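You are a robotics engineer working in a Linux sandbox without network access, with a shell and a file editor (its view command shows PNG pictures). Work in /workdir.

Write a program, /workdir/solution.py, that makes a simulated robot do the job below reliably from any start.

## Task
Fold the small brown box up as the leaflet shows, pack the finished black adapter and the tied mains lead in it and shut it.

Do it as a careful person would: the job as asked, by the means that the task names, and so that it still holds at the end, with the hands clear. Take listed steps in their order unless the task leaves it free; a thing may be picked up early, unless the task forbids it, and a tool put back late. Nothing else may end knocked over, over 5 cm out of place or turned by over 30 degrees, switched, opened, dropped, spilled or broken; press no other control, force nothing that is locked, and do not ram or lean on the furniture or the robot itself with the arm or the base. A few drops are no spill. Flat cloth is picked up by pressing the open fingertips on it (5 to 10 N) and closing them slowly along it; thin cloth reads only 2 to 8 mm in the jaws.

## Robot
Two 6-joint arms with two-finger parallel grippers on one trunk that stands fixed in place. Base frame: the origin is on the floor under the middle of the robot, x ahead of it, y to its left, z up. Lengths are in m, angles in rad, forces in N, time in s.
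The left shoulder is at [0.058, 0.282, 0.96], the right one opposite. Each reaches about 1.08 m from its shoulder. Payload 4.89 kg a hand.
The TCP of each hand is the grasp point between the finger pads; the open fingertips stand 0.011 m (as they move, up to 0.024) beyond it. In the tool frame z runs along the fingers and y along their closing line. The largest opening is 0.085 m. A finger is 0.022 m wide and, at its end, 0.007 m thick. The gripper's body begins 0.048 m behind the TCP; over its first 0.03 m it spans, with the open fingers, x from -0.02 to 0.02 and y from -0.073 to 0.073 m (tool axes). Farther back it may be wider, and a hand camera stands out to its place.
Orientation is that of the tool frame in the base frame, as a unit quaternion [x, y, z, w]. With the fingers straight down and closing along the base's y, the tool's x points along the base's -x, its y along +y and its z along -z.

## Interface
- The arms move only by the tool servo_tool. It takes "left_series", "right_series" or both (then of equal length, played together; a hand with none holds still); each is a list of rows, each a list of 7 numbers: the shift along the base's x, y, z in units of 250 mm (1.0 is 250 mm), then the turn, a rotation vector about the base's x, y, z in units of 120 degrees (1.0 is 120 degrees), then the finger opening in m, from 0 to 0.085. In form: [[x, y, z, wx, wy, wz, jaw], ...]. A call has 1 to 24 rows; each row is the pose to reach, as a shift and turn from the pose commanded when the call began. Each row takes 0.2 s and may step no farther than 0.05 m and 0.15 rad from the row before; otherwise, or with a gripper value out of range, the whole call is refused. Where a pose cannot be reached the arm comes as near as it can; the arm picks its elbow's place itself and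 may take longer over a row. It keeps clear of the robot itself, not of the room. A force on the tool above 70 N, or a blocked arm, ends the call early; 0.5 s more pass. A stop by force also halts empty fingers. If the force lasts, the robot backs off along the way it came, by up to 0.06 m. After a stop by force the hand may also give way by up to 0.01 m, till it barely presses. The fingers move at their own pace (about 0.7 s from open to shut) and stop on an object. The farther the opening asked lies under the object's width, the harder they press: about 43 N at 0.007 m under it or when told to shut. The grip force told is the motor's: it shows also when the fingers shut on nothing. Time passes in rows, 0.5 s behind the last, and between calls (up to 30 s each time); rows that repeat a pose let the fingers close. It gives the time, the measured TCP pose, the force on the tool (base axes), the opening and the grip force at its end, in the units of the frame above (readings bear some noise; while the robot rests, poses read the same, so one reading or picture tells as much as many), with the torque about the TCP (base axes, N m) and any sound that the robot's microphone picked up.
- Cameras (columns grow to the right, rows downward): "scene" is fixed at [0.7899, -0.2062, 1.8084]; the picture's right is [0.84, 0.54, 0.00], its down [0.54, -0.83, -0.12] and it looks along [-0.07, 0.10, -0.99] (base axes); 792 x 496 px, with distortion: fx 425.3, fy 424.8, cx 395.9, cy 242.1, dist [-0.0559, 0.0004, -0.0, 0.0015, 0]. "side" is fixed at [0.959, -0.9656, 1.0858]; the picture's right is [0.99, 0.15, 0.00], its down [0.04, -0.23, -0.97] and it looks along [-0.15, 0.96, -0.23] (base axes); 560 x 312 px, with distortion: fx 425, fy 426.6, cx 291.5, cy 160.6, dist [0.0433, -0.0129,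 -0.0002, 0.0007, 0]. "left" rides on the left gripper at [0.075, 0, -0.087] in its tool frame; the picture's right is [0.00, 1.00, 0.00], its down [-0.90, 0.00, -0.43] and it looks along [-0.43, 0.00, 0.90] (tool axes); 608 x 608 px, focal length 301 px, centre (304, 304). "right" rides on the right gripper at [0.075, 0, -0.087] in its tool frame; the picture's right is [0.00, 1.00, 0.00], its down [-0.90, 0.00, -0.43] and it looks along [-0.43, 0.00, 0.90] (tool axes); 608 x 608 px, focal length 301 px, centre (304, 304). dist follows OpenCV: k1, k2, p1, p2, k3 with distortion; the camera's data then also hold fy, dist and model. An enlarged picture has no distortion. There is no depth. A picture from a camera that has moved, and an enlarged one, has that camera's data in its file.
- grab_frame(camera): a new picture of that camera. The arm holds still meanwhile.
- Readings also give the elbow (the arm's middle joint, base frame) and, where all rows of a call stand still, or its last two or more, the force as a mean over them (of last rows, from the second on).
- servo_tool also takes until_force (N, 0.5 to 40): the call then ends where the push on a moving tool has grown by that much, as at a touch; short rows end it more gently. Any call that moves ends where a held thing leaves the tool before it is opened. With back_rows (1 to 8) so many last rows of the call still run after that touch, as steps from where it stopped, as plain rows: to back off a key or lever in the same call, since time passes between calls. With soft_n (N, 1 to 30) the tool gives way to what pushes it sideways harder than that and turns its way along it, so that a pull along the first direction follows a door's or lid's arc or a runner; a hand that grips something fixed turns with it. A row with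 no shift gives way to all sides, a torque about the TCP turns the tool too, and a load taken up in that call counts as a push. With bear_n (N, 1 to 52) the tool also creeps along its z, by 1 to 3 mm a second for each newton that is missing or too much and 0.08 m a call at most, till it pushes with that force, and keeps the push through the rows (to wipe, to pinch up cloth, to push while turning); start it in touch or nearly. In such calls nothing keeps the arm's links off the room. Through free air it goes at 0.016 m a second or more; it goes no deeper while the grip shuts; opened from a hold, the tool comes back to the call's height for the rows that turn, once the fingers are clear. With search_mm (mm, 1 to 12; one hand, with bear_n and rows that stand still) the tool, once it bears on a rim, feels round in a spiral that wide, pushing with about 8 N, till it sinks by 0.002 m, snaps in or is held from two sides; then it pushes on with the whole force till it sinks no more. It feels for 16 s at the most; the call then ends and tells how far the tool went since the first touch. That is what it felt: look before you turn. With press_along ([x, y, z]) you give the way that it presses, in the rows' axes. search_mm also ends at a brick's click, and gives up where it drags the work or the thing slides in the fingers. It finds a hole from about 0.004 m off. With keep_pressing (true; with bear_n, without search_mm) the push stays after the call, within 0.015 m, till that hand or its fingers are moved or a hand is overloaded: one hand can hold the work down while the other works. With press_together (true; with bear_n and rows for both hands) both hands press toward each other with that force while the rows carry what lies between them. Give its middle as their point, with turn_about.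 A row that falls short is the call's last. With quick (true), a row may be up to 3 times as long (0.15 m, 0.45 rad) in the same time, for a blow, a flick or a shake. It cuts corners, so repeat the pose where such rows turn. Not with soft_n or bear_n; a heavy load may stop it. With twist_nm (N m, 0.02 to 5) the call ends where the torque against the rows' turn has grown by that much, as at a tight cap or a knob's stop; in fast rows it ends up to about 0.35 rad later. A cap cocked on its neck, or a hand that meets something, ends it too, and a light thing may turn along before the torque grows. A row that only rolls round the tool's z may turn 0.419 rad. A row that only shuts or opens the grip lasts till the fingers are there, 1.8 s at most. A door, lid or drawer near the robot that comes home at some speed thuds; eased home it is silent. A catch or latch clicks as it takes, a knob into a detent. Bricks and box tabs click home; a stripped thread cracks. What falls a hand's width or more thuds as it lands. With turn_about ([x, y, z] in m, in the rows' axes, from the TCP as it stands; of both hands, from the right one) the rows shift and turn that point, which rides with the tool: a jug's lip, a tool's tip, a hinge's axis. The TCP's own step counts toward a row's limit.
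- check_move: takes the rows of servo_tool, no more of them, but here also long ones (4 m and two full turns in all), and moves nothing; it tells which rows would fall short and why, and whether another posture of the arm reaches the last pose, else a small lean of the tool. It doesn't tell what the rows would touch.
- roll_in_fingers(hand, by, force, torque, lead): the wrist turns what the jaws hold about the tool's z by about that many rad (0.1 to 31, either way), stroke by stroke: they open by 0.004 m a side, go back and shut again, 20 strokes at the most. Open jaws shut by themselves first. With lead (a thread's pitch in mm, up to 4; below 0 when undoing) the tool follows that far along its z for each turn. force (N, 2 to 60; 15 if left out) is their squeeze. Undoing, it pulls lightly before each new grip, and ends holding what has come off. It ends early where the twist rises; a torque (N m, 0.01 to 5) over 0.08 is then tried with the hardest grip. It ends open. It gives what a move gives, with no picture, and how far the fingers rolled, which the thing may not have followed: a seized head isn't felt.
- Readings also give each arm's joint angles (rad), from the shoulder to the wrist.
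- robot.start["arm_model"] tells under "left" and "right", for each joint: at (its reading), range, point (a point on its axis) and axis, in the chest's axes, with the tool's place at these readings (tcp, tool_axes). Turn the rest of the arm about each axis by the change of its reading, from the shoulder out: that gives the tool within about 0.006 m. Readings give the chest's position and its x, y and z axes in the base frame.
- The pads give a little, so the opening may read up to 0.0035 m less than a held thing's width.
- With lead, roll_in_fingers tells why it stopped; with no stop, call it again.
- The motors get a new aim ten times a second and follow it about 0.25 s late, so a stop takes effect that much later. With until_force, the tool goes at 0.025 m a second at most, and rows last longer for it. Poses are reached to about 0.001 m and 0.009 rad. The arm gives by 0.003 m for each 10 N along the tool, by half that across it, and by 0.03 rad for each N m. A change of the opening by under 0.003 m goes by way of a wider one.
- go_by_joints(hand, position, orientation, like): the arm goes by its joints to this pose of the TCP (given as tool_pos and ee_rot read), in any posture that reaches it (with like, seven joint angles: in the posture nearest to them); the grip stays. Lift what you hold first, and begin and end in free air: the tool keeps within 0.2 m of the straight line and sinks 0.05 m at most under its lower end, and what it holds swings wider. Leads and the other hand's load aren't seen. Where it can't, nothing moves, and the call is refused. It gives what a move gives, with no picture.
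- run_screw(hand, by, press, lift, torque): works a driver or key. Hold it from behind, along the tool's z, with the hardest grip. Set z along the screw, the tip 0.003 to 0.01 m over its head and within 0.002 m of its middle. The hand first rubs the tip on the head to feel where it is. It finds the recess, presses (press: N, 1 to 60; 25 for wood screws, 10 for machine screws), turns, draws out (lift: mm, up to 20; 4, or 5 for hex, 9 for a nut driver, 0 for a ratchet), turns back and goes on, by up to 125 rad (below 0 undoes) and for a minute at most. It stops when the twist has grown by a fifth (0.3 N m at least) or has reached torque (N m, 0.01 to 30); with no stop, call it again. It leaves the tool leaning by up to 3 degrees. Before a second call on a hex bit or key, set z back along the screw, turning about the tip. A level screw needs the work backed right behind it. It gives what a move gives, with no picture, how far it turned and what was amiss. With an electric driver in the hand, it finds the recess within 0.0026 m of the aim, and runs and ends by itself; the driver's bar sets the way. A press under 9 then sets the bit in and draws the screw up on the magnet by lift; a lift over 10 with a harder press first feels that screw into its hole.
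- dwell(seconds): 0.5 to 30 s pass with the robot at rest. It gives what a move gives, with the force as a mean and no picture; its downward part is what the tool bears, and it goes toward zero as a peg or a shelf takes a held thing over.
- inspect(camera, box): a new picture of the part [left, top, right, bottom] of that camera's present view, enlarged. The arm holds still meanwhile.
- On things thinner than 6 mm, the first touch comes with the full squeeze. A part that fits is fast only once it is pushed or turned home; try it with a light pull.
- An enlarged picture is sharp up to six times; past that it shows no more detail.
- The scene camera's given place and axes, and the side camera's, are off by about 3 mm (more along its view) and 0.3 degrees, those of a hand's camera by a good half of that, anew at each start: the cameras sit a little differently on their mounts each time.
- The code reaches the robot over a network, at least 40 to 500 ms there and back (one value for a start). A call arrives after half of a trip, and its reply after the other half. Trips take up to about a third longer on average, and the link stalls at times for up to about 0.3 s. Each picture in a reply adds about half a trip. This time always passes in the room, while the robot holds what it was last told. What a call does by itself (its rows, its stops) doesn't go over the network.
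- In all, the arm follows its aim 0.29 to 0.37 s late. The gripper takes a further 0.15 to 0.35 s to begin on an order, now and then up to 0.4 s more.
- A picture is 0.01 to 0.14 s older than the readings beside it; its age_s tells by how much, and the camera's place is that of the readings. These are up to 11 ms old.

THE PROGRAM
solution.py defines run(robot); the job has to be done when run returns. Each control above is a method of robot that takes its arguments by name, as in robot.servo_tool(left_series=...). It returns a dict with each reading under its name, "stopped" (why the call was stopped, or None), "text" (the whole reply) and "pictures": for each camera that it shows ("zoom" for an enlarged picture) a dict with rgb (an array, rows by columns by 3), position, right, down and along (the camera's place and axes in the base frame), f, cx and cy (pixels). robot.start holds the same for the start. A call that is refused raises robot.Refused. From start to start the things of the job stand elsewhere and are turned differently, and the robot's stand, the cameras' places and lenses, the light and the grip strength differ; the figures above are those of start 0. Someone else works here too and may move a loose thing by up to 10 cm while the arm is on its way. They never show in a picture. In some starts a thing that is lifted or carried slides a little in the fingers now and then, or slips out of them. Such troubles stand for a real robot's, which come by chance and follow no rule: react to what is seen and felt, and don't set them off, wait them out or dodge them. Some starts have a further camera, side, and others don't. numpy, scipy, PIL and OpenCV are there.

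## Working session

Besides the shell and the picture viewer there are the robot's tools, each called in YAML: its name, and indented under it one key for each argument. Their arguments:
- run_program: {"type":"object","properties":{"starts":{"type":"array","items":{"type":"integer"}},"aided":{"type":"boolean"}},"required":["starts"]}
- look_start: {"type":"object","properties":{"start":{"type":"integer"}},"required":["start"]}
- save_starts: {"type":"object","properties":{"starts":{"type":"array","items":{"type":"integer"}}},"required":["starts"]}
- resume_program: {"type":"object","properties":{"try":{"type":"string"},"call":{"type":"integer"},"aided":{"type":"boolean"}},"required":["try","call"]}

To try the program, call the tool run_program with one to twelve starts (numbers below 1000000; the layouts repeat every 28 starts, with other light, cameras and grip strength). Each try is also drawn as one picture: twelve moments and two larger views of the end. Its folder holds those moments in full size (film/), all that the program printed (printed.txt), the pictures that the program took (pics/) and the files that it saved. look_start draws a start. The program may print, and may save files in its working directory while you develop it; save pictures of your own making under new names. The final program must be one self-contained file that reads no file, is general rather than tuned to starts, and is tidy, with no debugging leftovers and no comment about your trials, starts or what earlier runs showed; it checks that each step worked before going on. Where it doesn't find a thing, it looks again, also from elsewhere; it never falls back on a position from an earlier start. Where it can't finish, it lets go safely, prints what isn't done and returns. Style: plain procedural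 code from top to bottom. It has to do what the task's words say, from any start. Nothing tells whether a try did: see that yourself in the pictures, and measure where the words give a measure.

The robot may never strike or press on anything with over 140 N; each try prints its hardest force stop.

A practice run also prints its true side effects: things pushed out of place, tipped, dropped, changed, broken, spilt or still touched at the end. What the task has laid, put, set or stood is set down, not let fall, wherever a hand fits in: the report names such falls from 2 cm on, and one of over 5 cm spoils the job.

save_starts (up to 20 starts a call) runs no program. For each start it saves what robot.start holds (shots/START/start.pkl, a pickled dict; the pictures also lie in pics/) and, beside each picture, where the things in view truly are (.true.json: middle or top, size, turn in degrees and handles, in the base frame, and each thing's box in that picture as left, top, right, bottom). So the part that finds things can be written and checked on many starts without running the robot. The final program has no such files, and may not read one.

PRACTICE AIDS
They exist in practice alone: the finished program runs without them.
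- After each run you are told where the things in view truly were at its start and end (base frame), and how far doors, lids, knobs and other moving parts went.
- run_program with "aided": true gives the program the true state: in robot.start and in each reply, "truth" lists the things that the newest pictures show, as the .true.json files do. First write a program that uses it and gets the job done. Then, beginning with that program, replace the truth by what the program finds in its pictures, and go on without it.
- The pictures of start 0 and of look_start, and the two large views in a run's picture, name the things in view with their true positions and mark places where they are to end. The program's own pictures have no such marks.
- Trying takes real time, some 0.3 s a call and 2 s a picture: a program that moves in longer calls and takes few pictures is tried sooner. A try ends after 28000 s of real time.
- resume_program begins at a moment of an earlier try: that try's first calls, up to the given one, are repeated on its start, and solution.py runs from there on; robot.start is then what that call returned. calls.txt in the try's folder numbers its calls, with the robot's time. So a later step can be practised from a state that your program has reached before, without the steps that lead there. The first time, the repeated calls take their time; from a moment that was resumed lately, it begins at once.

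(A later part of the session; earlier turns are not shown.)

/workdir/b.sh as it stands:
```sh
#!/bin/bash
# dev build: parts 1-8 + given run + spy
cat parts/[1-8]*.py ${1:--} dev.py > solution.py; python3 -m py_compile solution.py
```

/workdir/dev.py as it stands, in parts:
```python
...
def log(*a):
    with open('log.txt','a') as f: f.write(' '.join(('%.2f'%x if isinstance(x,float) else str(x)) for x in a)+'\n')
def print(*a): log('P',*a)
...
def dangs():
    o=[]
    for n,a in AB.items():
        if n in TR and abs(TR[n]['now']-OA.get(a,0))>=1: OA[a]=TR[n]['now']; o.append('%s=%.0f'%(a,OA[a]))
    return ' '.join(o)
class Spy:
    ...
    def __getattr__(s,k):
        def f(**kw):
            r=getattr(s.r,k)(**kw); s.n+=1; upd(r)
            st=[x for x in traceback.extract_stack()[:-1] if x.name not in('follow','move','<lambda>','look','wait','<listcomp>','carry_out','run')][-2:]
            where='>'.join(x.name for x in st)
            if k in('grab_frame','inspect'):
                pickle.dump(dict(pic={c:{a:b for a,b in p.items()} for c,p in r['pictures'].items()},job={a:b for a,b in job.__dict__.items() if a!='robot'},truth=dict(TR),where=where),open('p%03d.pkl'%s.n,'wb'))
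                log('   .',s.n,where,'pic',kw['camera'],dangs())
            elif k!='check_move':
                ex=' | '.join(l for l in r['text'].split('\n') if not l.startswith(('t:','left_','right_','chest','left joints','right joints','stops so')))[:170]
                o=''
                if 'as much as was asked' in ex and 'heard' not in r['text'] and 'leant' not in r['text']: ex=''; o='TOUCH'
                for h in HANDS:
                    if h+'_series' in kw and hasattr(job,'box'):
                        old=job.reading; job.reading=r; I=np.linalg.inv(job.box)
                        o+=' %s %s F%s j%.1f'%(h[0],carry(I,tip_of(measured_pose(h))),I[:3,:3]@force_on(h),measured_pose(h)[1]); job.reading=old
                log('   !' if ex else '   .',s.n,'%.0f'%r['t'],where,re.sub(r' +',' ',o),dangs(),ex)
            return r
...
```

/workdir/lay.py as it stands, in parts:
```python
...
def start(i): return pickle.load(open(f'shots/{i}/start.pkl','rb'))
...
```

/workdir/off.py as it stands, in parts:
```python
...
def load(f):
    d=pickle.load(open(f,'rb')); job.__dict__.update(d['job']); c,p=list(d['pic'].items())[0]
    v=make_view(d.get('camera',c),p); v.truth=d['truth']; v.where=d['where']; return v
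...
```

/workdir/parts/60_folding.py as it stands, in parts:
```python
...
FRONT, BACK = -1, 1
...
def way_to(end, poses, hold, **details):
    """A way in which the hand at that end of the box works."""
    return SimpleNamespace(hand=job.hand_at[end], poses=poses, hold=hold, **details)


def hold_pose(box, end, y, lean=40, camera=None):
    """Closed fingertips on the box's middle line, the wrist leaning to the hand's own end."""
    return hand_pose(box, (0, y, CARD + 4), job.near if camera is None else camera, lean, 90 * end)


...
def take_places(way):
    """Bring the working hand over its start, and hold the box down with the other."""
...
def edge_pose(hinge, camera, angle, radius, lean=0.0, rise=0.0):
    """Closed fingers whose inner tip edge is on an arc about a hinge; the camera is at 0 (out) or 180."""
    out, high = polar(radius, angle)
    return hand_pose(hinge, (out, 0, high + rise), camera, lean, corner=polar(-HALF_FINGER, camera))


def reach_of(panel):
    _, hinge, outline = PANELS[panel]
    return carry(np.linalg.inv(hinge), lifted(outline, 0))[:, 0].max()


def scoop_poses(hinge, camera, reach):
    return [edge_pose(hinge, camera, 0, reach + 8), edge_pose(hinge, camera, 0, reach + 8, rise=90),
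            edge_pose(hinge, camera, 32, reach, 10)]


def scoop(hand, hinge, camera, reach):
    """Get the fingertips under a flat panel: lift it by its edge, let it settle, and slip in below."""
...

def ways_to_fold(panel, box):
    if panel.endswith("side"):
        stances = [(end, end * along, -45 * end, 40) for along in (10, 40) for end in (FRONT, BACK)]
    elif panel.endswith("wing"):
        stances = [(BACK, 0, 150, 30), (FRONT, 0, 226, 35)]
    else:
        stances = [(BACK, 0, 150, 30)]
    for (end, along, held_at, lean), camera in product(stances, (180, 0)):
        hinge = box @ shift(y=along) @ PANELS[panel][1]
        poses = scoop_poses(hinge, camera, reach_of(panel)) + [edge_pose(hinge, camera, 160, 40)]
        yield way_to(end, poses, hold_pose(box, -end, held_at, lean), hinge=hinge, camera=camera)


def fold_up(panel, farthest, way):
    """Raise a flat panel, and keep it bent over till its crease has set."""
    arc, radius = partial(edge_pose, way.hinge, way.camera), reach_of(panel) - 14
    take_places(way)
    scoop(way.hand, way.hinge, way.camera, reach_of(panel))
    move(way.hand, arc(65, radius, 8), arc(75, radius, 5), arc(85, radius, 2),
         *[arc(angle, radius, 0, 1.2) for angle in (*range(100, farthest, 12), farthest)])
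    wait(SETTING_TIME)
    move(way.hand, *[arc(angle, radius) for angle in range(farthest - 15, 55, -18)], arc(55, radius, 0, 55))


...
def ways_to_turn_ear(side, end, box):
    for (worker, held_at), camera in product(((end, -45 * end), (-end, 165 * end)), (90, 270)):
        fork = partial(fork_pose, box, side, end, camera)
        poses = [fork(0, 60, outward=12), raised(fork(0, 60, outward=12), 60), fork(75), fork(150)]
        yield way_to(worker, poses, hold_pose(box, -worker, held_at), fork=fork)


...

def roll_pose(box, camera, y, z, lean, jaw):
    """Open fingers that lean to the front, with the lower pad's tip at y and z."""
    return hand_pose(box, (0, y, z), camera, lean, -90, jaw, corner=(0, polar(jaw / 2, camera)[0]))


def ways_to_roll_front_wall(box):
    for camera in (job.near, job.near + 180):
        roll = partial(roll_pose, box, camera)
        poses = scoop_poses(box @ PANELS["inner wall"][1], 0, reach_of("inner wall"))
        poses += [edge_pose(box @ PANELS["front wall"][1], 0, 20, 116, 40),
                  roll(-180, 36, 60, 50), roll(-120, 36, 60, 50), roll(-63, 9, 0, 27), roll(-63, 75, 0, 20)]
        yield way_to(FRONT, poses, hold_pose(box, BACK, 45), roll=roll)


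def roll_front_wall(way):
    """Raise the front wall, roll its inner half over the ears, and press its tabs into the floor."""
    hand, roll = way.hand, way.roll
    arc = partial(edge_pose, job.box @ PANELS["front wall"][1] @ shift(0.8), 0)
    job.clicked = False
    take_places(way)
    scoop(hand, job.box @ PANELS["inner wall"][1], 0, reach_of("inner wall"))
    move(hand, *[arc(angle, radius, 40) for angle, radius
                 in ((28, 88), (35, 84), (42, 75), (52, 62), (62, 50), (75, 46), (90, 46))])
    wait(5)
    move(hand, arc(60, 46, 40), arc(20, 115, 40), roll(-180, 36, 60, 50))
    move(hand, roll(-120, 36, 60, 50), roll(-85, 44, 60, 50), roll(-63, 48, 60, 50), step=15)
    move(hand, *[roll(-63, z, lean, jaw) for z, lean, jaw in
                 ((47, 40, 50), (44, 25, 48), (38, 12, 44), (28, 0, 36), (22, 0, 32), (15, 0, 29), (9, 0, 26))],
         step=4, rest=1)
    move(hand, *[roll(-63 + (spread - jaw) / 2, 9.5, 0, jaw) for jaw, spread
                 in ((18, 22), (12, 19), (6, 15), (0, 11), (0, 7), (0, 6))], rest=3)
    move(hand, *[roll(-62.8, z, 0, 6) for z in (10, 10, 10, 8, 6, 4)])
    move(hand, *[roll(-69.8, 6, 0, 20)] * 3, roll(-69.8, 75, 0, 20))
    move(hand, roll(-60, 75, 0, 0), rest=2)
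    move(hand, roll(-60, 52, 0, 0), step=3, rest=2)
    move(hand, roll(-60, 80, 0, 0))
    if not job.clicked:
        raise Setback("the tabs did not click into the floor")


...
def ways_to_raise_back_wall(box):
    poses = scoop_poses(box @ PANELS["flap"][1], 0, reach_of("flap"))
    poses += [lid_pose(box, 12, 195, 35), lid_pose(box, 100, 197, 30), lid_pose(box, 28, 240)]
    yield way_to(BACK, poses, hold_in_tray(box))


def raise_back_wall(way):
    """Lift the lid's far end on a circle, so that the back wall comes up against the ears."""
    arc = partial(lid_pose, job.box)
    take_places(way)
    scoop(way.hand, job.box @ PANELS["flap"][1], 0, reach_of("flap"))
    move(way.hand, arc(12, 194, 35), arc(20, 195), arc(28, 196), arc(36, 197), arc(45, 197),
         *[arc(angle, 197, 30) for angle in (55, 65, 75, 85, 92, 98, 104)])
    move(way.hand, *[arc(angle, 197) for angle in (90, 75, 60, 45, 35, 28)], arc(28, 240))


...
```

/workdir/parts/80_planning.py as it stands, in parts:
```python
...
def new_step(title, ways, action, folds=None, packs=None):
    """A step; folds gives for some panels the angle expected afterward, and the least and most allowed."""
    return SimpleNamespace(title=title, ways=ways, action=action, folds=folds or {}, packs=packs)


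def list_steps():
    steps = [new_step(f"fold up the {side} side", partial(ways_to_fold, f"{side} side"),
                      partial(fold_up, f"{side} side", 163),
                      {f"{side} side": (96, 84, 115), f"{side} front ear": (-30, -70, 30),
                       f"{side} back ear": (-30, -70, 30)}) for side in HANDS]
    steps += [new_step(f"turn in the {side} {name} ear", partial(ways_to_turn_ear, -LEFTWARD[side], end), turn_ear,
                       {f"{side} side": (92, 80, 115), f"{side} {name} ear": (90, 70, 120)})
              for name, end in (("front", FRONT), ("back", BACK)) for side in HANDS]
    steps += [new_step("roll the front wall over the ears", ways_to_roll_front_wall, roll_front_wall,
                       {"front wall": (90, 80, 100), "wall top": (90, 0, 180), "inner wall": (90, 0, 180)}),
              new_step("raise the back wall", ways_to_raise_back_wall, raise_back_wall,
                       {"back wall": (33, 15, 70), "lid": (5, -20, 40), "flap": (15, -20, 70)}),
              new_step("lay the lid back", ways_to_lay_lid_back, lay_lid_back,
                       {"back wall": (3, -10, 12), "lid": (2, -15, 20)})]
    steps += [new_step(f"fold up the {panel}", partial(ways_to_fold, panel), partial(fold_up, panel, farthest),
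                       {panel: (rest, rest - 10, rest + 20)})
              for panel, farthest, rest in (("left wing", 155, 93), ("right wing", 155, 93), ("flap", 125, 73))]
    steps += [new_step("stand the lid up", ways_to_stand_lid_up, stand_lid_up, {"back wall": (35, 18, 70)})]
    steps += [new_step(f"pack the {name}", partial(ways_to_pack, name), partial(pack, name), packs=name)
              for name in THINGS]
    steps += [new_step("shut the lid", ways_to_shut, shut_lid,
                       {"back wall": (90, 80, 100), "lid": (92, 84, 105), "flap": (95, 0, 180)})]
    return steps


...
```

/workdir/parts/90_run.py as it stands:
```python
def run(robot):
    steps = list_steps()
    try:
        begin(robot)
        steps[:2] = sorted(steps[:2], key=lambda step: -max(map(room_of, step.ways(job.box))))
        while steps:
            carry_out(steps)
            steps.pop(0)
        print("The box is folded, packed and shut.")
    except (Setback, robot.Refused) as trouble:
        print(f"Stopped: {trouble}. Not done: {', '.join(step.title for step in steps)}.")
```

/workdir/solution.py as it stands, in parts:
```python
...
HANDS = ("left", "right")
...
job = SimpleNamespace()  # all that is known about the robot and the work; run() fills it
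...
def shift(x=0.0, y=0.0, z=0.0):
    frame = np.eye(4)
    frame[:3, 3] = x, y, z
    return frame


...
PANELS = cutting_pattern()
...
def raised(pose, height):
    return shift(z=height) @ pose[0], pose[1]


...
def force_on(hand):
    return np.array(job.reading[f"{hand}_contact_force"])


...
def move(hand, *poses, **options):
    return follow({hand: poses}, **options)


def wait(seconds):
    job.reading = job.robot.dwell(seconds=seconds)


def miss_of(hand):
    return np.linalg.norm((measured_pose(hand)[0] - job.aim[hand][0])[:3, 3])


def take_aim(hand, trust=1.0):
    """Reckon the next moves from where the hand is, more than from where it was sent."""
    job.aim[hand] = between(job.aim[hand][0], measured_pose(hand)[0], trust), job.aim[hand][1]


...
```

```bash
cd /workdir && grep -n "scoop" runs/027_start8/log.txt | head -8 | cut -c1-150; ls runs/027_start8 | head -80 | tr '\n' ' '; ls runs/027_start8/film; grep -l "FW=" runs/*/log.txt | head -20
```

```text
26:   . 23 39 fold_up>scoop  r [-159.4 -9.2 5.5] F[ 1. -0.1 1.1] j0.0  
27:   . 24 40 fold_up>scoop  r [-153.3 -9.8 0. ] F[-3.7 -0.6 2.3] j0.0  
28:   . 25 42 fold_up>scoop  r [-153. -10.5 0.2] F[-6.4 0.3 -0.6] j0.0  
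29:   . 26 43 fold_up>scoop  r [-143.5 -11.2 29.7] F[-8.9 -0.6 3.4] j0.0 LS=32 
30:   . 27 45 fold_up>scoop  r [-156.7 -10.3 0.8] F[ 0.4 0.2 -0.6] j0.0 LS=10 
31:   . 28 47 fold_up>scoop  r [-122.6 -11.3 32.9] F[-1.8 -1.1 0. ] j0.0 LS=59 
43:   . 38 81 fold_up>scoop  r [160.8 -9.1 2.8] F[0.2 0.3 0.3] j0.0  
44:   . 39 83 fold_up>scoop  r [153.3 -10.8 1.1] F[ 3.6 0.1 -0.4] j0.0  
calls.txt film film.png log.txt p001.pkl p002.pkl p003.pkl p007.pkl p008.pkl p010.pkl p011.pkl p013.pkl p014.pkl p016.pkl p017.pkl p019.pkl p033.pkl p034.pkl p048.pkl p049.pkl p061.pkl p062.pkl p074.pkl p075.pkl p083.pkl p084.pkl p096.pkl p097.pkl p109.pkl p110.pkl p134.pkl p135.pkl p150.pkl p151.pkl p178.pkl p179.pkl p206.pkl p207.pkl pics printed.txt solution.py 00_0s.png
01_18s.png
02_41s.png
03_68s.png
04_103s.png
05_141s.png
06_184s.png
07_231s.png
08_294s.png
09_347s.png
10_440s.png
11_515s.png
runs/012_start14/log.txt
runs/013_start14/log.txt
runs/014_start14/log.txt
runs/015_start14/log.txt
runs/016_start14/log.txt
runs/017_start14/log.txt
runs/018_start14/log.txt
runs/019_start14/log.txt
runs/020_start14/log.txt
runs/020_start42/log.txt
runs/020_start70/log.txt
runs/021_start14/log.txt
runs/022_start14/log.txt
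runs/023_start14/log.txt
runs/024_start14/log.txt
runs/025_start14/log.txt
runs/027_start8/log.txt
```

View /workdir/runs/027_start8/film.png

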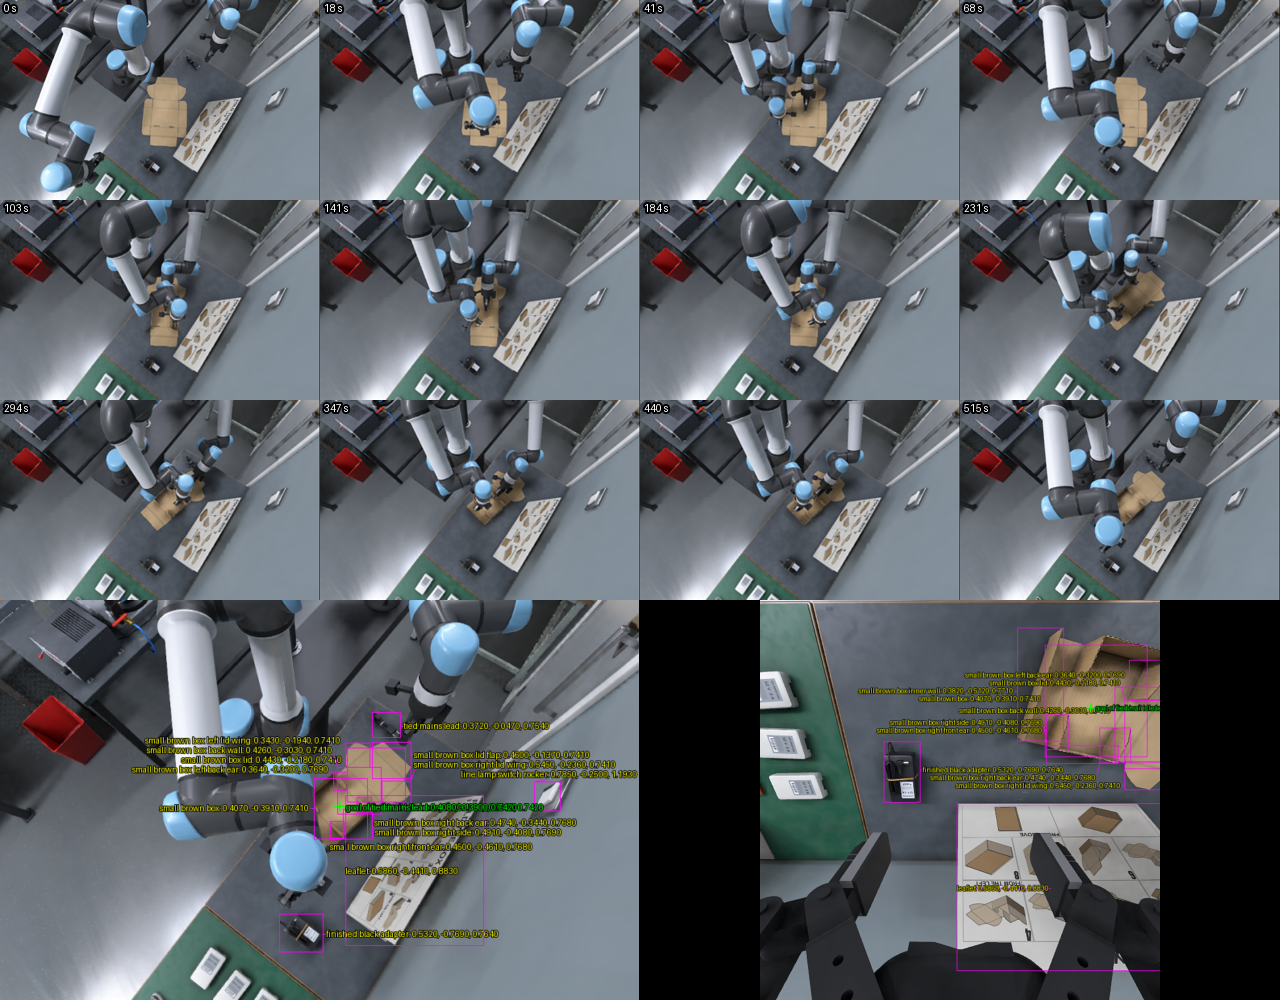

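```bash
cd /workdir && grep -n -B6 -A12 "IW=" runs/020_start42/log.txt | head -48 | cut -c1-170; cat mont.py
```

```text
28-   over r tip [ 68.  -26.3  31.9] F [-0.9  4.   2.8] j 2.1 RF=150
29-   rel r tip [ 45.2 -56.6  89.9] F [ 0.2  0.  -0.1] j 24.0 RS=91 RF=89
30-   grip r tip [-87.5 -98.7  30.6] F [ 0.9 -0.2  0.2] j 1.8 LS=86
31-   over r tip [-69.1 -26.1  32. ] F [ 0.9  4.9 -1.2] j 2.7 LS=85 LF=150
32-   rel r tip [-47.2 -56.4  89.5] F [-0.8 -0.3  0.4] j 24.1 LS=90 LF=90
33-   preload r tip [  -0.  -188.8    0.6] F [-0.1 -3.6  1.5] j 0.0 
34:   lift1 r tip [   0.1 -180.    31.6] F [ 1.2 -7.2  2. ] j 0.0 WT=17 IW=16
35:   back r tip [  -0.2 -193.2   -0.1] F [-0.2 -0.   0.2] j 0.0 WT=2 IW=2
36:   lift2 r tip [   0.2 -175.4   22.6] F [ 0.8 -2.3  0.5] j 0.0 FW=10 WT=9 IW=8
37:   under r tip [  -0.8 -155.8   30.6] F [ 0.4 -2.1  0.8] j 0.0 FW=20 WT=14 IW=12
38:   90 r tip [ -0.9 -71.9  39.3] F [ 0.  -0.9 -0.5] j 0.0 RF=90 FW=90 WT=3 IW=3
39-   rel r tip [  -0.9 -180.1   32.7] F [ 1.2 -0.   0.1] j 0.0 RF=89 FW=49
40-   spun r tip [  -0.1 -168.2   58.6] F [-0.4  0.3  0.3] j 49.6 
41:   up r tip [ -0.1 -51.6  70.7] F [ 0.7 -3.   0.7] j 50.1 RF=90 FW=90 WT=19 IW=15 BW=4
42:   50 r tip [ -0.5 -44.5  63.5] F [ 0.5 -0.5  0.9] j 50.1 WT=46 IW=14 BW=0
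43:   48 r tip [ -0.1 -41.7  53.8] F [0.9 0.9 1.3] j 48.0 FW=89 WT=71 IW=13
44:   44 r tip [  0.4 -42.2  42.6] F [0.4 1.2 0.9] j 44.4 WT=93 IW=12
45:   36 r tip [ -0.5 -45.5  28. ] F [0.7 1.7 2.1] j 36.0 FW=90 WT=102 IW=30
46:   24 r tip [ -0.8 -50.9  25.4] F [0.6 0.6 2.4] j 24.5 IW=46
47-  ! stopped in row 3 (right hand): the held thing left the tool; the commanded pose is now the measured one
48:   14 r tip [ -0.1 -54.8  25.1] F [-1.5  0.5 -0.4] j 15.8 WT=100 IW=64 BW=1
49:   9 r tip [  0.5 -56.7  26.6] F [0.  1.6 0.7] j 14.6 FW=89 WT=93 IW=72
50:   6 r tip [  0.5 -58.9  26.1] F [0.5 0.3 1.2] j 11.8 WT=83 IW=88
51-   6 r tip [  0.3 -59.   25.1] F [ 0.1 -1.8  2.6] j 11.8 WT=82 BW=0
52:   6 r tip [  0.3 -59.1  24.6] F [-1.6 -1.6  8.6] j 11.5 FW=90 WT=80 IW=90
53:   6 r tip [  0.3 -59.1  24.6] F [-2.2 -1.5 11.8] j 11.5 WT=79 IW=92
54:   open r tip [  0.2 -59.8  25.7] F [ 0.2  0.1 -0.3] j 26.6 FW=89 WT=76 IW=98
55:LS=90 RS=91 LF=90 RF=90 LB=90 RB=90 FW=89 WT=76 IW=98
56:LS=90 RS=91 LF=90 RF=90 LB=90 RB=90 FW=89 WT=76 IW=98 {'name': 'small brown box', 'centre': [0.502, -0.03, 0.741], 'size': [0.172, 0.124, 0.002], 'yaw': -2.0, 'tilt': 
import sys,glob,cv2,numpy as np
# usage: mont.py pattern cols width [first:last] [run]
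pat,cols,w=sys.argv[1],int(sys.argv[2]),int(sys.argv[3])
d=sorted(glob.glob('runs/'+(sys.argv[5] if len(sys.argv)>5 else '')+'*'),key=lambda s:int(s[5:].split('_')[0]))[-1]
fs=[f for f in sorted(glob.glob(d+'/'+pat)) if '/pics/000_' not in f]
if len(sys.argv)>4: fs=eval('fs['+sys.argv[4]+']') if ':' in sys.argv[4] else [fs[int(i)] for i in sys.argv[4].split(',')]
ims=[]
for f in fs:
    im=cv2.imread(f)
    if 'zoom' in f and im.shape[1]>im.shape[0]: c=(im.shape[1]-int(im.shape[0]*1.25))//2; im=im[:,c:-c]
    im=cv2.resize(im,(w,im.shape[0]*w//im.shape[1]),interpolation=cv2.INTER_AREA)
    im=(255*(im/255)**0.8).astype('u1')
    cv2.putText(im,f.split('/')[-1][:-4],(3,15),0,0.5,(0,255,255),1); ims.append(im)
rows=[]
for i in range(0,len(ims),cols):
    r=ims[i:i+cols]; h=max(x.shape[0] for x in r); o=np.zeros((h,w*cols,3),'u1')
    for k,x in enumerate(r): o[:x.shape[0],k*w:k*w+w]=x
    rows.append(o)
cv2.imwrite('v/m.png',np.vstack(rows)); print(d,len(ims))
```

```bash
cd /workdir && python3 - <<'E'
import re
f='parts/60_folding.py'; s=open(f).read()
a=s.index('def scoop_poses'); b=s.index('def ways_to_fold')
s=s[:a]+'''def scoop_poses(hinge, camera, reach, lean):
    return [edge_pose(hinge, camera, 0, reach + 8), edge_pose(hinge, camera, 0, reach + 8, rise=90),
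            edge_pose(hinge, camera, 28, reach, lean)]


def prise_up(hand, hinge, camera, reach):
    """Lift a flat panel by pressing on its edge, and let it settle ajar; gives the radius that pressed."""
    arc = partial(edge_pose, hinge, camera)
    move(hand, arc(0, reach + 8, -2, 5), rest=1)
    take_aim(hand)
    radius = reach - 2
    move(hand, *[arc(0, reach + 6, -2, -0.3)] * 2, arc(0, radius, -2, -0.6), step=3)
    for _ in range(4):
        outward, _, upward = force_on(hand) @ hinge[:3, :3]
        push = outward - 0.7 * max(upward, 0)
        if push > 4:
            break
        radius -= min(2, (6 - push) / 2.5)
        move(hand, arc(0, radius, -2, -0.6))
    move(hand, *[arc(angle, radius, -2, -0.8) for angle in (2, 6, 12, 20, 28, 34)])
    move(hand, arc(0, reach + 2, 0, 26), arc(0, reach + 4, 0, 12), arc(0, reach + 3, 0, 0.3), rest=1)
    return radius


def scoop_under(hand, panel):
    """Lean the fingers in under the last of a row of panels, so that the whole row rides up on them."""
    hinge = job.box @ PANELS[panel][1]
    radius = prise_up(hand, hinge, 0, reach_of(panel))
    move(hand, *[edge_pose(hinge, 0, angle, radius - inward, lean, 0.3) for angle, inward, lean
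                 in ((0, 0, 0), (0, 0, 0), (3, 0, 4), (7, 0, 12), (12, 0, 20), (18, 0, 28), (25, 1, 32),
                     (32, 3, 32), (40, 6, 32), (48, 10, 32), (55, 13, 32))])


'''+s[b:]
s=s.replace("scoop_poses(hinge, camera, reach_of(panel)) +","scoop_poses(hinge, camera, reach_of(panel), 10) +")
s=s.replace('''    scoop(way.hand, way.hinge, way.camera, reach_of(panel))
''','''    edge = prise_up(way.hand, way.hinge, way.camera, reach_of(panel)) + 1
    move(way.hand, arc(8, edge, 0, -6.5),
         *[arc(angle, edge, lean, -7) for angle, lean in ((12, 2), (18, 5), (25, 8), (32, 10), (40, 10))],
         arc(46, radius + 4, 10), arc(55, radius, 10))
''')
s=s.replace('''scoop(way.hand, job.box @ PANELS["flap"][1], 0, reach_of("flap"))''','scoop_under(way.hand, "flap")')
s=s.replace('''0, reach_of("flap"))
    poses +=''','''0, reach_of("flap"), 32)
    poses +=''')
s=s.replace("poses = [fork(0, 60, outward=12), raised(fork(0, 60, outward=12), 60), fork(75), fork(150)]","poses = [fork(0, 60, outward=12), raised(fork(0, 60, outward=12), 60), *map(fork, range(15, 151, 15))]")
a=s.index('def ways_to_roll_front_wall'); b=s.index('    move(hand, roll(-120, 36, 60, 50), roll(-85')
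s=s[:a]+'''def ways_to_roll_front_wall(box):
    for camera in (job.near, job.near + 180):
        roll = partial(roll_pose, box, camera)
        poses = [roll(-180, 36, 60, 50), roll(-120, 36, 60, 50), roll(-63, 9, 0, 27), roll(-63, 75, 0, 20)]
        yield way_to(FRONT, poses, hold_pose(box, BACK, 45), roll=roll)


def roll_front_wall(way):
    """Roll the front wall's inner half over the ears, and press its tabs into the floor."""
    hand, roll = way.hand, way.roll
    job.clicked = False
    take_places(way)
    move(hand, way.poses[0])
'''+s[b:]
s=s.replace('''def roll_pose(''','''def front_pose(box, angle, radius):
    """Closed fingers behind the front wall, on an arc about its foot."""
    return edge_pose(box @ PANELS["front wall"][1] @ shift(0.8), 0, angle, radius, 40)


def ways_to_raise_front_wall(box):
    poses = scoop_poses(box @ PANELS["inner wall"][1], 0, reach_of("inner wall"), 32)
    yield way_to(FRONT, poses + [front_pose(box, 90, 46), front_pose(box, 20, 130)], hold_pose(box, BACK, 45))


def raise_front_wall(way):
    arc = partial(front_pose, job.box)
    take_places(way)
    scoop_under(way.hand, "inner wall")
    move(way.hand, arc(28, 88), arc(35, 84), arc(42, 75), arc(52, 62), arc(62, 50), arc(75, 46), arc(90, 46))
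    wait(5)
    move(way.hand, arc(60, 46), arc(20, 130))


def roll_pose(''')
open(f,'w').write(s)
f='parts/80_planning.py'; s=open(f).read()
s=s.replace('''    steps += [new_step("roll the front''','''    steps += [new_step("raise the front wall", ways_to_raise_front_wall, raise_front_wall,
                       {"front wall": (49, 35, 75), "inner wall": (5, -20, 50)}),
              new_step("roll the front''')
open(f,'w').write(s)
E
cat >> dev.py <<'E'
RESUME=None
def resume(blob,k):
    import base64
    global begin,list_steps
    _ls=list_steps
    def begin(robot):
        job.__dict__.update(pickle.loads(base64.b64decode(blob))); job.robot=robot; job.reading={**job.reading,**{a:b for a,b in robot.start.items() if a.startswith(('left_','right_'))}}
        log('RESUMED',[np.round(miss_of(h),1) for h in HANDS],dangs())
    def list_steps():
        s=_ls(); i=[x.title for x in s].index(k); nop=lambda:SimpleNamespace(title='nop',ways=s[0].ways)
        return [nop(),nop()]+s[i:] if i>=2 else s
    _co=globals()['carry_out']
    globals()['carry_out']=lambda s: None if s[0].title=='nop' else _co(s)
E
cat > rs.py <<'E'
# rs.py run_dir 'title of next step' : builds solution.py that resumes after the last D before that step; prints call number
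import sys,re,pickle,base64,os
d,title=sys.argv[1:3]; L=open(f'runs/{d}/log.txt').read().split('\n')
exec(open('off.py').read()); T=[s.title for s in list_steps()]; title=[t for t in T if title in t][0]; prev=T[T.index(title)-1]
end=max(i for i,l in enumerate(L) if l.startswith('D') and (prev in l or (T.index(title)==2 and l.endswith(' side'))))
n=max(int(l.split()[1]) for l in L[:end] if ' pic ' in l)
j=pickle.load(open(f'runs/{d}/p{n:03d}.pkl','rb'))['job']; j['reading']={a:b for a,b in j['reading'].items() if a not in('pictures','truth')}
os.system('./b.sh parts/90_run.py')
open('solution.py','a').write(f'resume({base64.b64encode(pickle.dumps(j))!r},{title!r})\n'); print(d,'spy call',n)
E
./b.sh parts/90_run.py; head -5 runs/027_start8/calls.txt; sed -n '109,112p' runs/027_start8/calls.txt
```

```text
1 0.1 s grab_frame
2 0.2 s grab_frame
3 0.3 s grab_frame
4 6.0 s servo_tool
5 8.7 s servo_tool
109 299.2 s grab_frame
110 299.3 s grab_frame
111 303.8 s servo_tool
112 309.2 s servo_tool
```

run_program:
  starts: [8,14,17,23,3]
  aided: true

```text
start 8: the program ran to its end; ended at 490 s after 193 calls; force stops 0; side effects: none; picture: runs/028_start8/film.png
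truly, at the start (base frame, m): small brown box middle [0.439, -0.484, 0.741], turned 32.0 degrees; finished black adapter middle [0.532, -0.769, 0.764], turned -90.0 degrees; small brown box inside top [0.438, -0.483, 0.742], turned 32.0 degrees; tied mains lead middle [0.372, -0.047, 0.754], turned 168.0 degrees; small brown box right lid wing middle [0.432, -0.276, 0.741], turned to 0.0 degrees (shut 90.0, open 0.0); white adapter cover middle [0.38, -1.012, 0.749], turned 3.0 degrees; small brown box lid flap middle [0.302, -0.264, 0.741], turned to -0.0 degrees (shut 90.0, open 0.0); white adapter cover middle [0.474, -1.018, 0.749], turned -2.0 degrees; small brown box right back ear middle [0.488, -0.348, 0.741], turned to 0.0 degrees (shut 90.0, open 0.0); small brown box lid middle [0.346, -0.334, 0.741], turned to -0.0 degrees (shut 90.0, open 0.0); white adapter cover middle [0.568, -1.01, 0.749], turned 1.0 degrees; line lamp switch rocker middle [0.785, -0.25, 1.193], turned to 7.0 degrees (shut -7.0, open 7.0); small brown box back wall middle [0.391, -0.407, 0.741], turned to -0.0 degrees (shut 90.0, open 0.0); small brown box left front ear middle [0.389, -0.619, 0.741], turned to -0.0 degrees (shut 90.0, open 0.0); white coiled lead middle [0.331, -1.176, 0.745], turned -175.0 degrees; small brown box right side middle [0.536, -0.424, 0.741], turned to -0.0 degrees (shut 90.0, open 0.0)
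truly, at the end (base frame, m): small brown box middle [0.408, -0.391, 0.741], turned -12.0 degrees; finished black adapter middle [0.532, -0.769, 0.764], turned -90.0 degrees; small brown box inside top [0.408, -0.39, 0.742], turned -12.0 degrees; tied mains lead middle [0.372, -0.047, 0.754], turned 168.0 degrees; line lamp switch rocker middle [0.785, -0.25, 1.193], turned to 7.0 degrees (shut -7.0, open 7.0); small brown box lid middle [0.445, -0.218, 0.741], turned to -0.1 degrees (shut 90.0, open 0.0); small brown box right back ear middle [0.475, -0.344, 0.768], turned to 89.5 degrees (shut 90.0, open 0.0); small brown box lid flap middle [0.463, -0.138, 0.741], turned to 0.0 degrees (shut 90.0, open 0.0); small brown box right lid wing middle [0.547, -0.237, 0.741], turned to 0.1 degrees (shut 90.0, open 0.0); small brown box left back ear middle [0.365, -0.32, 0.769], turned to 88.9 degrees (shut 90.0, open 0.0); small brown box inner wall middle [0.38, -0.516, 0.768], turned to 77.3 degrees (shut 90.0, open 0.0); small brown box back wall middle [0.427, -0.303, 0.741], turned to 0.1 degrees (shut 90.0, open 0.0); small brown box left lid wing middle [0.345, -0.193, 0.741], turned to 0.1 degrees (shut 90.0, open 0.0); small brown box right front ear middle [0.449, -0.462, 0.768], turned to 88.8 degrees (shut 90.0, open 0.0); small brown box right side middle [0.491, -0.409, 0.769], turned to 91.4 degrees (shut 90.0, open 0.0); leaflet middle [0.686, -0.441, 0.883], turned -90.0 degrees
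truly, parts that move: small brown box right lid wing turns from 90 (shut) to 0 (open) degrees: 0 at the start, 0 to 0.1 on the way, 0.1 at the end; small brown box lid flap turns from 90 (shut) to 0 (open) degrees: -0 at the start, -0 to 0.1 on the way, 0 at the end; small brown box right back ear turns from 90 (shut) to 0 (open) degrees: 0 at the start, -62.9 to 150.5 on the way, 89.5 at the end; small brown box lid turns from 90 (shut) to 0 (open) degrees: -0 at the start, -0.2 to 0.4 on the way, -0.1 at the end; line lamp switch rocker turns from -7 (shut) to 7 (open) degrees: 7 at the start, 7 to 7 on the way, 7 at the end; small brown box back wall turns from 90 (shut) to 0 (open) degrees: -0 at the start, -0.3 to 0.4 on the way, 0.1 at the end; small brown box left front ear turns from 90 (shut) to 0 (open) degrees: -0 at the start, -72.4 to 150.4 on the way, 89.1 at the end; small brown box right side turns from 90 (shut) to 0 (open) degrees: -0 at the start, -0 to 158.6 on the way, 91.4 at the end

start 14: the program ran to its end; ended at 712 s after 266 calls; force stops 0; side effects: none; picture: runs/028_start14/film.png
truly, at the start (base frame, m): small brown box middle [0.5, -0.029, 0.741], turned -3.0 degrees; finished black adapter middle [0.645, -0.331, 0.764], turned 110.0 degrees; small brown box inside top [0.5, -0.028, 0.742], turned -3.0 degrees; tied mains lead middle [0.649, 0.309, 0.754], turned 113.0 degrees; small brown box right lid wing middle [0.612, 0.146, 0.741], turned to 0.0 degrees (shut 90.0, open 0.0); small brown box lid flap middle [0.512, 0.23, 0.741], turned to -0.0 degrees (shut 90.0, open 0.0); leaflet middle [0.786, 0.003, 0.883], turned -91.0 degrees; small brown box lid middle [0.508, 0.148, 0.741], turned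 to -0.0 degrees (shut 90.0, open 0.0); small brown box right back ear middle [0.618, 0.055, 0.741], turned to 0.0 degrees (shut 90.0, open 0.0); white adapter cover middle [0.668, -0.56, 0.749], turned 1.0 degrees; white adapter cover middle [0.574, -0.568, 0.749], turned -2.0 degrees; small brown box inner wall middle [0.493, -0.179, 0.741], turned to -0.0 degrees (shut 90.0, open 0.0); small brown box back wall middle [0.504, 0.061, 0.741], turned to -0.0 degrees (shut 90.0, open 0.0); small brown box right front ear middle [0.609, -0.123, 0.741], turned to -0.0 degrees (shut 90.0, open 0.0); small brown box wall top middle [0.494, -0.149, 0.741], turned to -0.0 degrees (shut 90.0, open 0.0); white adapter cover middle [0.48, -0.562, 0.749], turned 3.0 degrees
truly, at the end (base frame, m): small brown box middle [0.526, -0.027, 0.741], turned -1.0 degrees; finished black adapter middle [0.527, -0.05, 0.765], turned -89.0 degrees; small brown box inside top [0.526, -0.026, 0.742], turned -1.0 degrees; tied mains lead middle [0.526, 0.011, 0.756], turned -1.0 degrees; small brown box wall top middle [0.525, -0.087, 0.797], turned to 88.5 degrees (shut 90.0, open 0.0); small brown box lid flap middle [0.525, -0.081, 0.774], turned to 89.2 degrees (shut 90.0, open 0.0); small brown box right front ear middle [0.581, -0.088, 0.768], turned to 89.6 degrees (shut 90.0, open 0.0); small brown box front wall middle [0.525, -0.089, 0.769], turned to 89.5 degrees (shut 90.0, open 0.0); small brown box inner wall middle [0.525, -0.084, 0.769], turned to 90.7 degrees (shut 90.0, open 0.0); small brown box lid middle [0.526, -0.022, 0.798], turned to 90.7 degrees (shut 90.0, open 0.0); small brown box left front ear middle [0.468, -0.086, 0.768], turned to 89.6 degrees (shut 90.0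, open 0.0); small brown box right lid wing middle [0.608, -0.027, 0.777], turned to 92.1 degrees (shut 90.0, open 0.0); small brown box right side middle [0.611, -0.028, 0.769], turned to 91.2 degrees (shut 90.0, open 0.0); small brown box left lid wing middle [0.444, -0.024, 0.777], turned to 91.9 degrees (shut 90.0, open 0.0); leaflet middle [0.786, 0.003, 0.883], turned -91.0 degrees; small brown box right back ear middle [0.583, 0.032, 0.768], turned to 89.6 degrees (shut 90.0, open 0.0)
truly, parts that move: small brown box right lid wing turns from 90 (shut) to 0 (open) degrees: 0 at the start, 0 to 154.5 on the way, 92.1 at the end; small brown box lid flap turns from 90 (shut) to 0 (open) degrees: -0 at the start, -0 to 125.1 on the way, 89.2 at the end; small brown box lid turns from 90 (shut) to 0 (open) degrees: -0 at the start, -0.3 to 90.7 on the way, 90.7 at the end; small brown box right back ear turns from 90 (shut) to 0 (open) degrees: 0 at the start, -67 to 149.7 on the way, 89.6 at the end; small brown box inner wall turns from 90 (shut) to 0 (open) degrees: -0 at the start, -0 to 105.1 on the way, 90.7 at the end; small brown box back wall turns from 90 (shut) to 0 (open) degrees: -0 at the start, -0.3 to 90.4 on the way, 88.6 at the end; small brown box right front ear turns from 90 (shut) to 0 (open) degrees: -0 at the start, -67 to 150.1 on the way, 89.6 at the end; small brown box wall top turns from 90 (shut) to 0 (open) degrees: -0 at the start, -0 to 102.3 on the way, 88.5 at the end

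start 17: the program ran to its end; ended at 723 s after 269 calls; force stops 0; side effects: none; picture: runs/028_start17/film.png
truly, at the start (base frame, m): small brown box middle [0.616, -0.041, 0.741], turned -2.0 degrees; finished black adapter middle [0.643, -0.332, 0.764], turned 49.0 degrees; small brown box inside top [0.616, -0.04, 0.742], turned -2.0 degrees; tied mains lead middle [0.774, 0.282, 0.754], turned 47.0 degrees; small brown box lid flap middle [0.627, 0.218, 0.741], turned to -0.0 degrees (shut 90.0, open 0.0); small brown box inner wall middle [0.61, -0.191, 0.741], turned to -0.0 degrees (shut 90.0, open 0.0); small brown box lid middle [0.624, 0.135, 0.741], turned to -0.0 degrees (shut 90.0, open 0.0); small brown box wall top middle [0.611, -0.162, 0.741], turned to -0.0 degrees (shut 90.0, open 0.0); small brown box left lid wing middle [0.521, 0.143, 0.741], turned to 0.0 degrees (shut 90.0, open 0.0); small brown box front wall middle [0.612, -0.131, 0.741], turned to -0.0 degrees (shut 90.0, open 0.0); small brown box right lid wing middle [0.727, 0.134, 0.741], turned to 0.0 degrees (shut 90.0, open 0.0); small brown box right front ear middle [0.726, -0.135, 0.741], turned to -0.0 degrees (shut 90.0, open 0.0); small brown box left front ear middle [0.499, -0.125, 0.741], turned to -0.0 degrees (shut 90.0, open 0.0); small brown box back wall middle [0.62, 0.049, 0.741], turned to -0.0 degrees (shut 90.0, open 0.0); small brown box left back ear middle [0.506, 0.053, 0.741], turned to 0.0 degrees (shut 90.0, open 0.0); small brown box right back ear middle [0.734, 0.043, 0.741], turned to 0.0 degrees (shut 90.0, open 0.0)
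truly, at the end (base frame, m): small brown box middle [0.623, -0.041, 0.741], turned -4.0 degrees; finished black adapter middle [0.623, -0.064, 0.765], turned -92.0 degrees; small brown box inside top [0.623, -0.04, 0.742], turned -4.0 degrees; tied mains lead middle [0.625, -0.003, 0.756], turned -4.0 degrees; small brown box wall top middle [0.619, -0.101, 0.797], turned to 88.5 degrees (shut 90.0, open 0.0); small brown box right front ear middle [0.675, -0.105, 0.768], turned to 89.6 degrees (shut 90.0, open 0.0); small brown box lid flap middle [0.619, -0.095, 0.776], turned to 88.9 degrees (shut 90.0, open 0.0); small brown box lid middle [0.624, -0.036, 0.798], turned to 90.8 degrees (shut 90.0, open 0.0); small brown box front wall middle [0.619, -0.104, 0.769], turned to 89.5 degrees (shut 90.0, open 0.0); small brown box inner wall middle [0.619, -0.098, 0.769], turned to 90.7 degrees (shut 90.0, open 0.0); small brown box right lid wing middle [0.705, -0.045, 0.777], turned to 90.7 degrees (shut 90.0, open 0.0); small brown box right side middle [0.708, -0.047, 0.769], turned to 91.3 degrees (shut 90.0, open 0.0); small brown box left front ear middle [0.563, -0.097, 0.768], turned to 89.6 degrees (shut 90.0, open 0.0); leaflet middle [0.899, -0.057, 0.883], turned -85.0 degrees; small brown box left lid wing middle [0.542, -0.034, 0.777], turned to 92.3 degrees (shut 90.0, open 0.0); small brown box right back ear middle [0.683, 0.014, 0.768], turned to 89.6 degrees (shut 90.0, open 0.0)
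truly, parts that move: small brown box lid flap turns from 90 (shut) to 0 (open) degrees: -0 at the start, -0 to 124.4 on the way, 88.9 at the end; small brown box inner wall turns from 90 (shut) to 0 (open) degrees: -0 at the start, -0 to 106.7 on the way, 90.7 at the end; small brown box lid turns from 90 (shut) to 0 (open) degrees: -0 at the start, -0.2 to 91 on the way, 90.8 at the end; small brown box wall top turns from 90 (shut) to 0 (open) degrees: -0 at the start, -0 to 101.8 on the way, 88.5 at the end; small brown box left lid wing turns from 90 (shut) to 0 (open) degrees: 0 at the start, 0 to 155.2 on the way, 92.3 at the end; small brown box front wall turns from 90 (shut) to 0 (open) degrees: -0 at the start, -0.1 to 90.5 on the way, 89.5 at the end; small brown box right lid wing turns from 90 (shut) to 0 (open) degrees: 0 at the start, 0 to 152.2 on the way, 90.7 at the end; small brown box right front ear turns from 90 (shut) to 0 (open) degrees: -0 at the start, -68.5 to 149.9 on the way, 89.6 at the end

start 23: the program ran to its end; ended at 511 s after 196 calls; force stops 0; side effects: none; picture: runs/028_start23/film.png
truly, at the start (base frame, m): small brown box middle [0.734, -0.043, 0.741], turned 60.0 degrees; finished black adapter middle [1.004, -0.217, 0.764], turned -173.0 degrees; small brown box inside top [0.733, -0.042, 0.742], turned 60.0 degrees; tied mains lead middle [0.45, 0.175, 0.754], turned -81.0 degrees; small brown box lid flap middle [0.509, 0.086, 0.741], turned to -0.0 degrees (shut 90.0, open 0.0); small brown box right lid wing middle [0.629, 0.137, 0.741], turned to 0.0 degrees (shut 90.0, open 0.0); small brown box lid middle [0.581, 0.045, 0.741], turned to -0.0 degrees (shut 90.0, open 0.0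); small brown box right back ear middle [0.713, 0.1, 0.741], turned to 0.0 degrees (shut 90.0, open 0.0); small brown box back wall middle [0.656, 0.002, 0.741], turned to -0.0 degrees (shut 90.0, open 0.0); small brown box left lid wing middle [0.526, -0.043, 0.741], turned to 0.0 degrees (shut 90.0, open 0.0); small brown box left back ear middle [0.6, -0.097, 0.741], turned to 0.0 degrees (shut 90.0, open 0.0); small brown box left side middle [0.677, -0.142, 0.741], turned to -0.0 degrees (shut 90.0, open 0.0); small brown box left front ear middle [0.754, -0.186, 0.741], turned to -0.0 degrees (shut 90.0, open 0.0); small brown box right side middle [0.791, 0.056, 0.741], turned to -0.0 degrees (shut 90.0, open 0.0); line lamp switch rocker middle [0.838, 0.343, 1.193], turned to 7.0 degrees (shut -7.0, open 7.0); leaflet middle [0.947, 0.123, 0.883], turned -45.0 degrees
truly, at the end (base frame, m): small brown box middle [0.715, -0.068, 0.741], turned 34.0 degrees; finished black adapter middle [1.004, -0.217, 0.764], turned -173.0 degrees; small brown box inside top [0.714, -0.067, 0.742], turned 34.0 degrees; tied mains lead middle [0.45, 0.175, 0.754], turned -81.0 degrees; small brown box inner wall middle [0.785, -0.174, 0.768], turned to 77.8 degrees (shut 90.0, open 0.0); small brown box right front ear middle [0.795, -0.087, 0.768], turned to 89.0 degrees (shut 90.0, open 0.0); line lamp switch rocker middle [0.838, 0.343, 1.193], turned to 7.0 degrees (shut -7.0, open 7.0); small brown box left front ear middle [0.701, -0.148, 0.768], turned to 89.8 degrees (shut 90.0, open 0.0); small brown box lid flap middle [0.571, 0.148, 0.741], turned to 0.0 degrees (shut 90.0, open 0.0); small brown box wall top middle [0.781, -0.168, 0.741], turned to 2.2 degrees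 (shut 90.0, open 0.0); small brown box front wall middle [0.765, -0.143, 0.741], turned to -0.0 degrees (shut 90.0, open 0.0); small brown box lid middle [0.617, 0.079, 0.741], turned to -0.1 degrees (shut 90.0, open 0.0); small brown box right side middle [0.786, -0.02, 0.769], turned to 91.4 degrees (shut 90.0, open 0.0); small brown box right lid wing middle [0.701, 0.139, 0.741], turned to 0.0 degrees (shut 90.0, open 0.0); small brown box left side middle [0.644, -0.115, 0.769], turned to 91.4 degrees (shut 90.0, open 0.0); small brown box left lid wing middle [0.529, 0.025, 0.741], turned to 0.0 degrees (shut 90.0, open 0.0)
truly, parts that move: small brown box lid flap turns from 90 (shut) to 0 (open) degrees: -0 at the start, -0 to -0 on the way, 0 at the end; small brown box right lid wing turns from 90 (shut) to 0 (open) degrees: 0 at the start, 0 to 0.1 on the way, 0 at the end; small brown box lid turns from 90 (shut) to 0 (open) degrees: -0 at the start, -0.1 to -0 on the way, -0.1 at the end; small brown box right back ear turns from 90 (shut) to 0 (open) degrees: 0 at the start, -71.6 to 149.9 on the way, 89.1 at the end; small brown box back wall turns from 90 (shut) to 0 (open) degrees: -0 at the start, -0.1 to 0.2 on the way, 0.1 at the end; small brown box left lid wing turns from 90 (shut) to 0 (open) degrees: 0 at the start, 0 to 0 on the way, 0 at the end; small brown box left back ear turns from 90 (shut) to 0 (open) degrees: 0 at the start, -71.4 to 149.9 on the way, 89 at the end; small brown box left side turns from 90 (shut) to 0 (open) degrees: -0 at the start, -0 to 160.9 on the way, 91.4 at the end

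start 3: the program ran to its end; ended at 572 s after 210 calls; force stops 0; side effects: none; picture: runs/028_start3/film.png
truly, at the start (base frame, m): small brown box middle [0.724, -0.144, 0.741], turned 71.0 degrees; finished black adapter middle [0.907, -0.317, 0.764], turned -150.0 degrees; small brown box inside top [0.722, -0.143, 0.742], turned 71.0 degrees; tied mains lead middle [0.433, 0.162, 0.754], turned 87.0 degrees; small brown box left back ear middle [0.603, -0.223, 0.741], turned to 0.0 degrees (shut 90.0, open 0.0); small brown box left lid wing middle [0.52, -0.184, 0.741], turned to 0.0 degrees (shut 90.0, open 0.0); small brown box left side middle [0.687, -0.252, 0.741], turned to -0.0 degrees (shut 90.0, open 0.0); small brown box right lid wing middle [0.586, 0.011, 0.741], turned to 0.0 degrees (shut 90.0, open 0.0); small brown box back wall middle [0.638, -0.115, 0.741], turned to -0.0 degrees (shut 90.0, open 0.0); small brown box lid middle [0.556, -0.088, 0.741], turned to -0.0 degrees (shut 90.0, open 0.0); small brown box right back ear middle [0.675, -0.008, 0.741], turned to 0.0 degrees (shut 90.0, open 0.0); leaflet middle [0.83, 0.104, 0.883], turned -41.0 degrees; small brown box left front ear middle [0.772, -0.28, 0.741], turned to -0.0 degrees (shut 90.0, open 0.0); small brown box lid flap middle [0.478, -0.061, 0.741], turned to -0.0 degrees (shut 90.0, open 0.0); small brown box front wall middle [0.809, -0.173, 0.741], turned to -0.0 degrees (shut 90.0, open 0.0); small brown box right side middle [0.76, -0.036, 0.741], turned to -0.0 degrees (shut 90.0, open 0.0)
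truly, at the end (base frame, m): small brown box middle [0.671, -0.158, 0.741], turned 33.0 degrees; finished black adapter middle [0.914, -0.367, 0.764], turned -132.0 degrees; small brown box inside top [0.67, -0.157, 0.742], turned 33.0 degrees; tied mains lead middle [0.433, 0.162, 0.754], turned 87.0 degrees; small brown box wall top middle [0.725, -0.243, 0.786], turned to -7.9 degrees (shut 90.0, open 0.0); small brown box inner wall middle [0.74, -0.266, 0.78], turned to -57.4 degrees (shut 90.0, open 0.0); small brown box lid flap middle [0.532, 0.059, 0.759], turned to 0.1 degrees (shut 90.0, open 0.0); small brown box right front ear middle [0.75, -0.179, 0.768], turned to 90.0 degrees (shut 90.0, open 0.0); small brown box front wall middle [0.714, -0.226, 0.763], turned to 50.2 degrees (shut 90.0, open 0.0); small brown box lid middle [0.576, -0.01, 0.752], turned to -1.0 degrees (shut 90.0, open 0.0); small brown box right side middle [0.743, -0.112, 0.769], turned to 91.0 degrees (shut 90.0, open 0.0); small brown box right lid wing middle [0.661, 0.048, 0.752], turned to 0.1 degrees (shut 90.0, open 0.0); small brown box left front ear middle [0.656, -0.239, 0.768], turned to 89.6 degrees (shut 90.0, open 0.0); small brown box left lid wing middle [0.487, -0.063, 0.752], turned to 0.1 degrees (shut 90.0, open 0.0); small brown box right back ear middle [0.686, -0.077, 0.768], turned to 88.6 degrees (shut 90.0, open 0.0); small brown box left back ear middle [0.591, -0.138, 0.768], turned to 88.7 degrees (shut 90.0, open 0.0)
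truly, parts that move: small brown box left back ear turns from 90 (shut) to 0 (open) degrees: 0 at the start, -72.8 to 149.9 on the way, 88.7 at the end; small brown box left lid wing turns from 90 (shut) to 0 (open) degrees: 0 at the start, 0 to 0.1 on the way, 0.1 at the end; small brown box left side turns from 90 (shut) to 0 (open) degrees: -0 at the start, -0 to 161.4 on the way, 91 at the end; small brown box right lid wing turns from 90 (shut) to 0 (open) degrees: 0 at the start, 0 to 0.1 on the way, 0.1 at the end; small brown box back wall turns from 90 (shut) to 0 (open) degrees: -0 at the start, -0.6 to 19.8 on the way, 5.9 at the end; small brown box lid turns from 90 (shut) to 0 (open) degrees: -0 at the start, -1 to 0.5 on the way, -1 at the end; small brown box right back ear turns from 90 (shut) to 0 (open) degrees: 0 at the start, -66.1 to 149.7 on the way, 88.6 at the end; small brown box left front ear turns from 90 (shut) to 0 (open) degrees: -0 at the start, -72.6 to 150.4 on the way, 89.6 at the end
```

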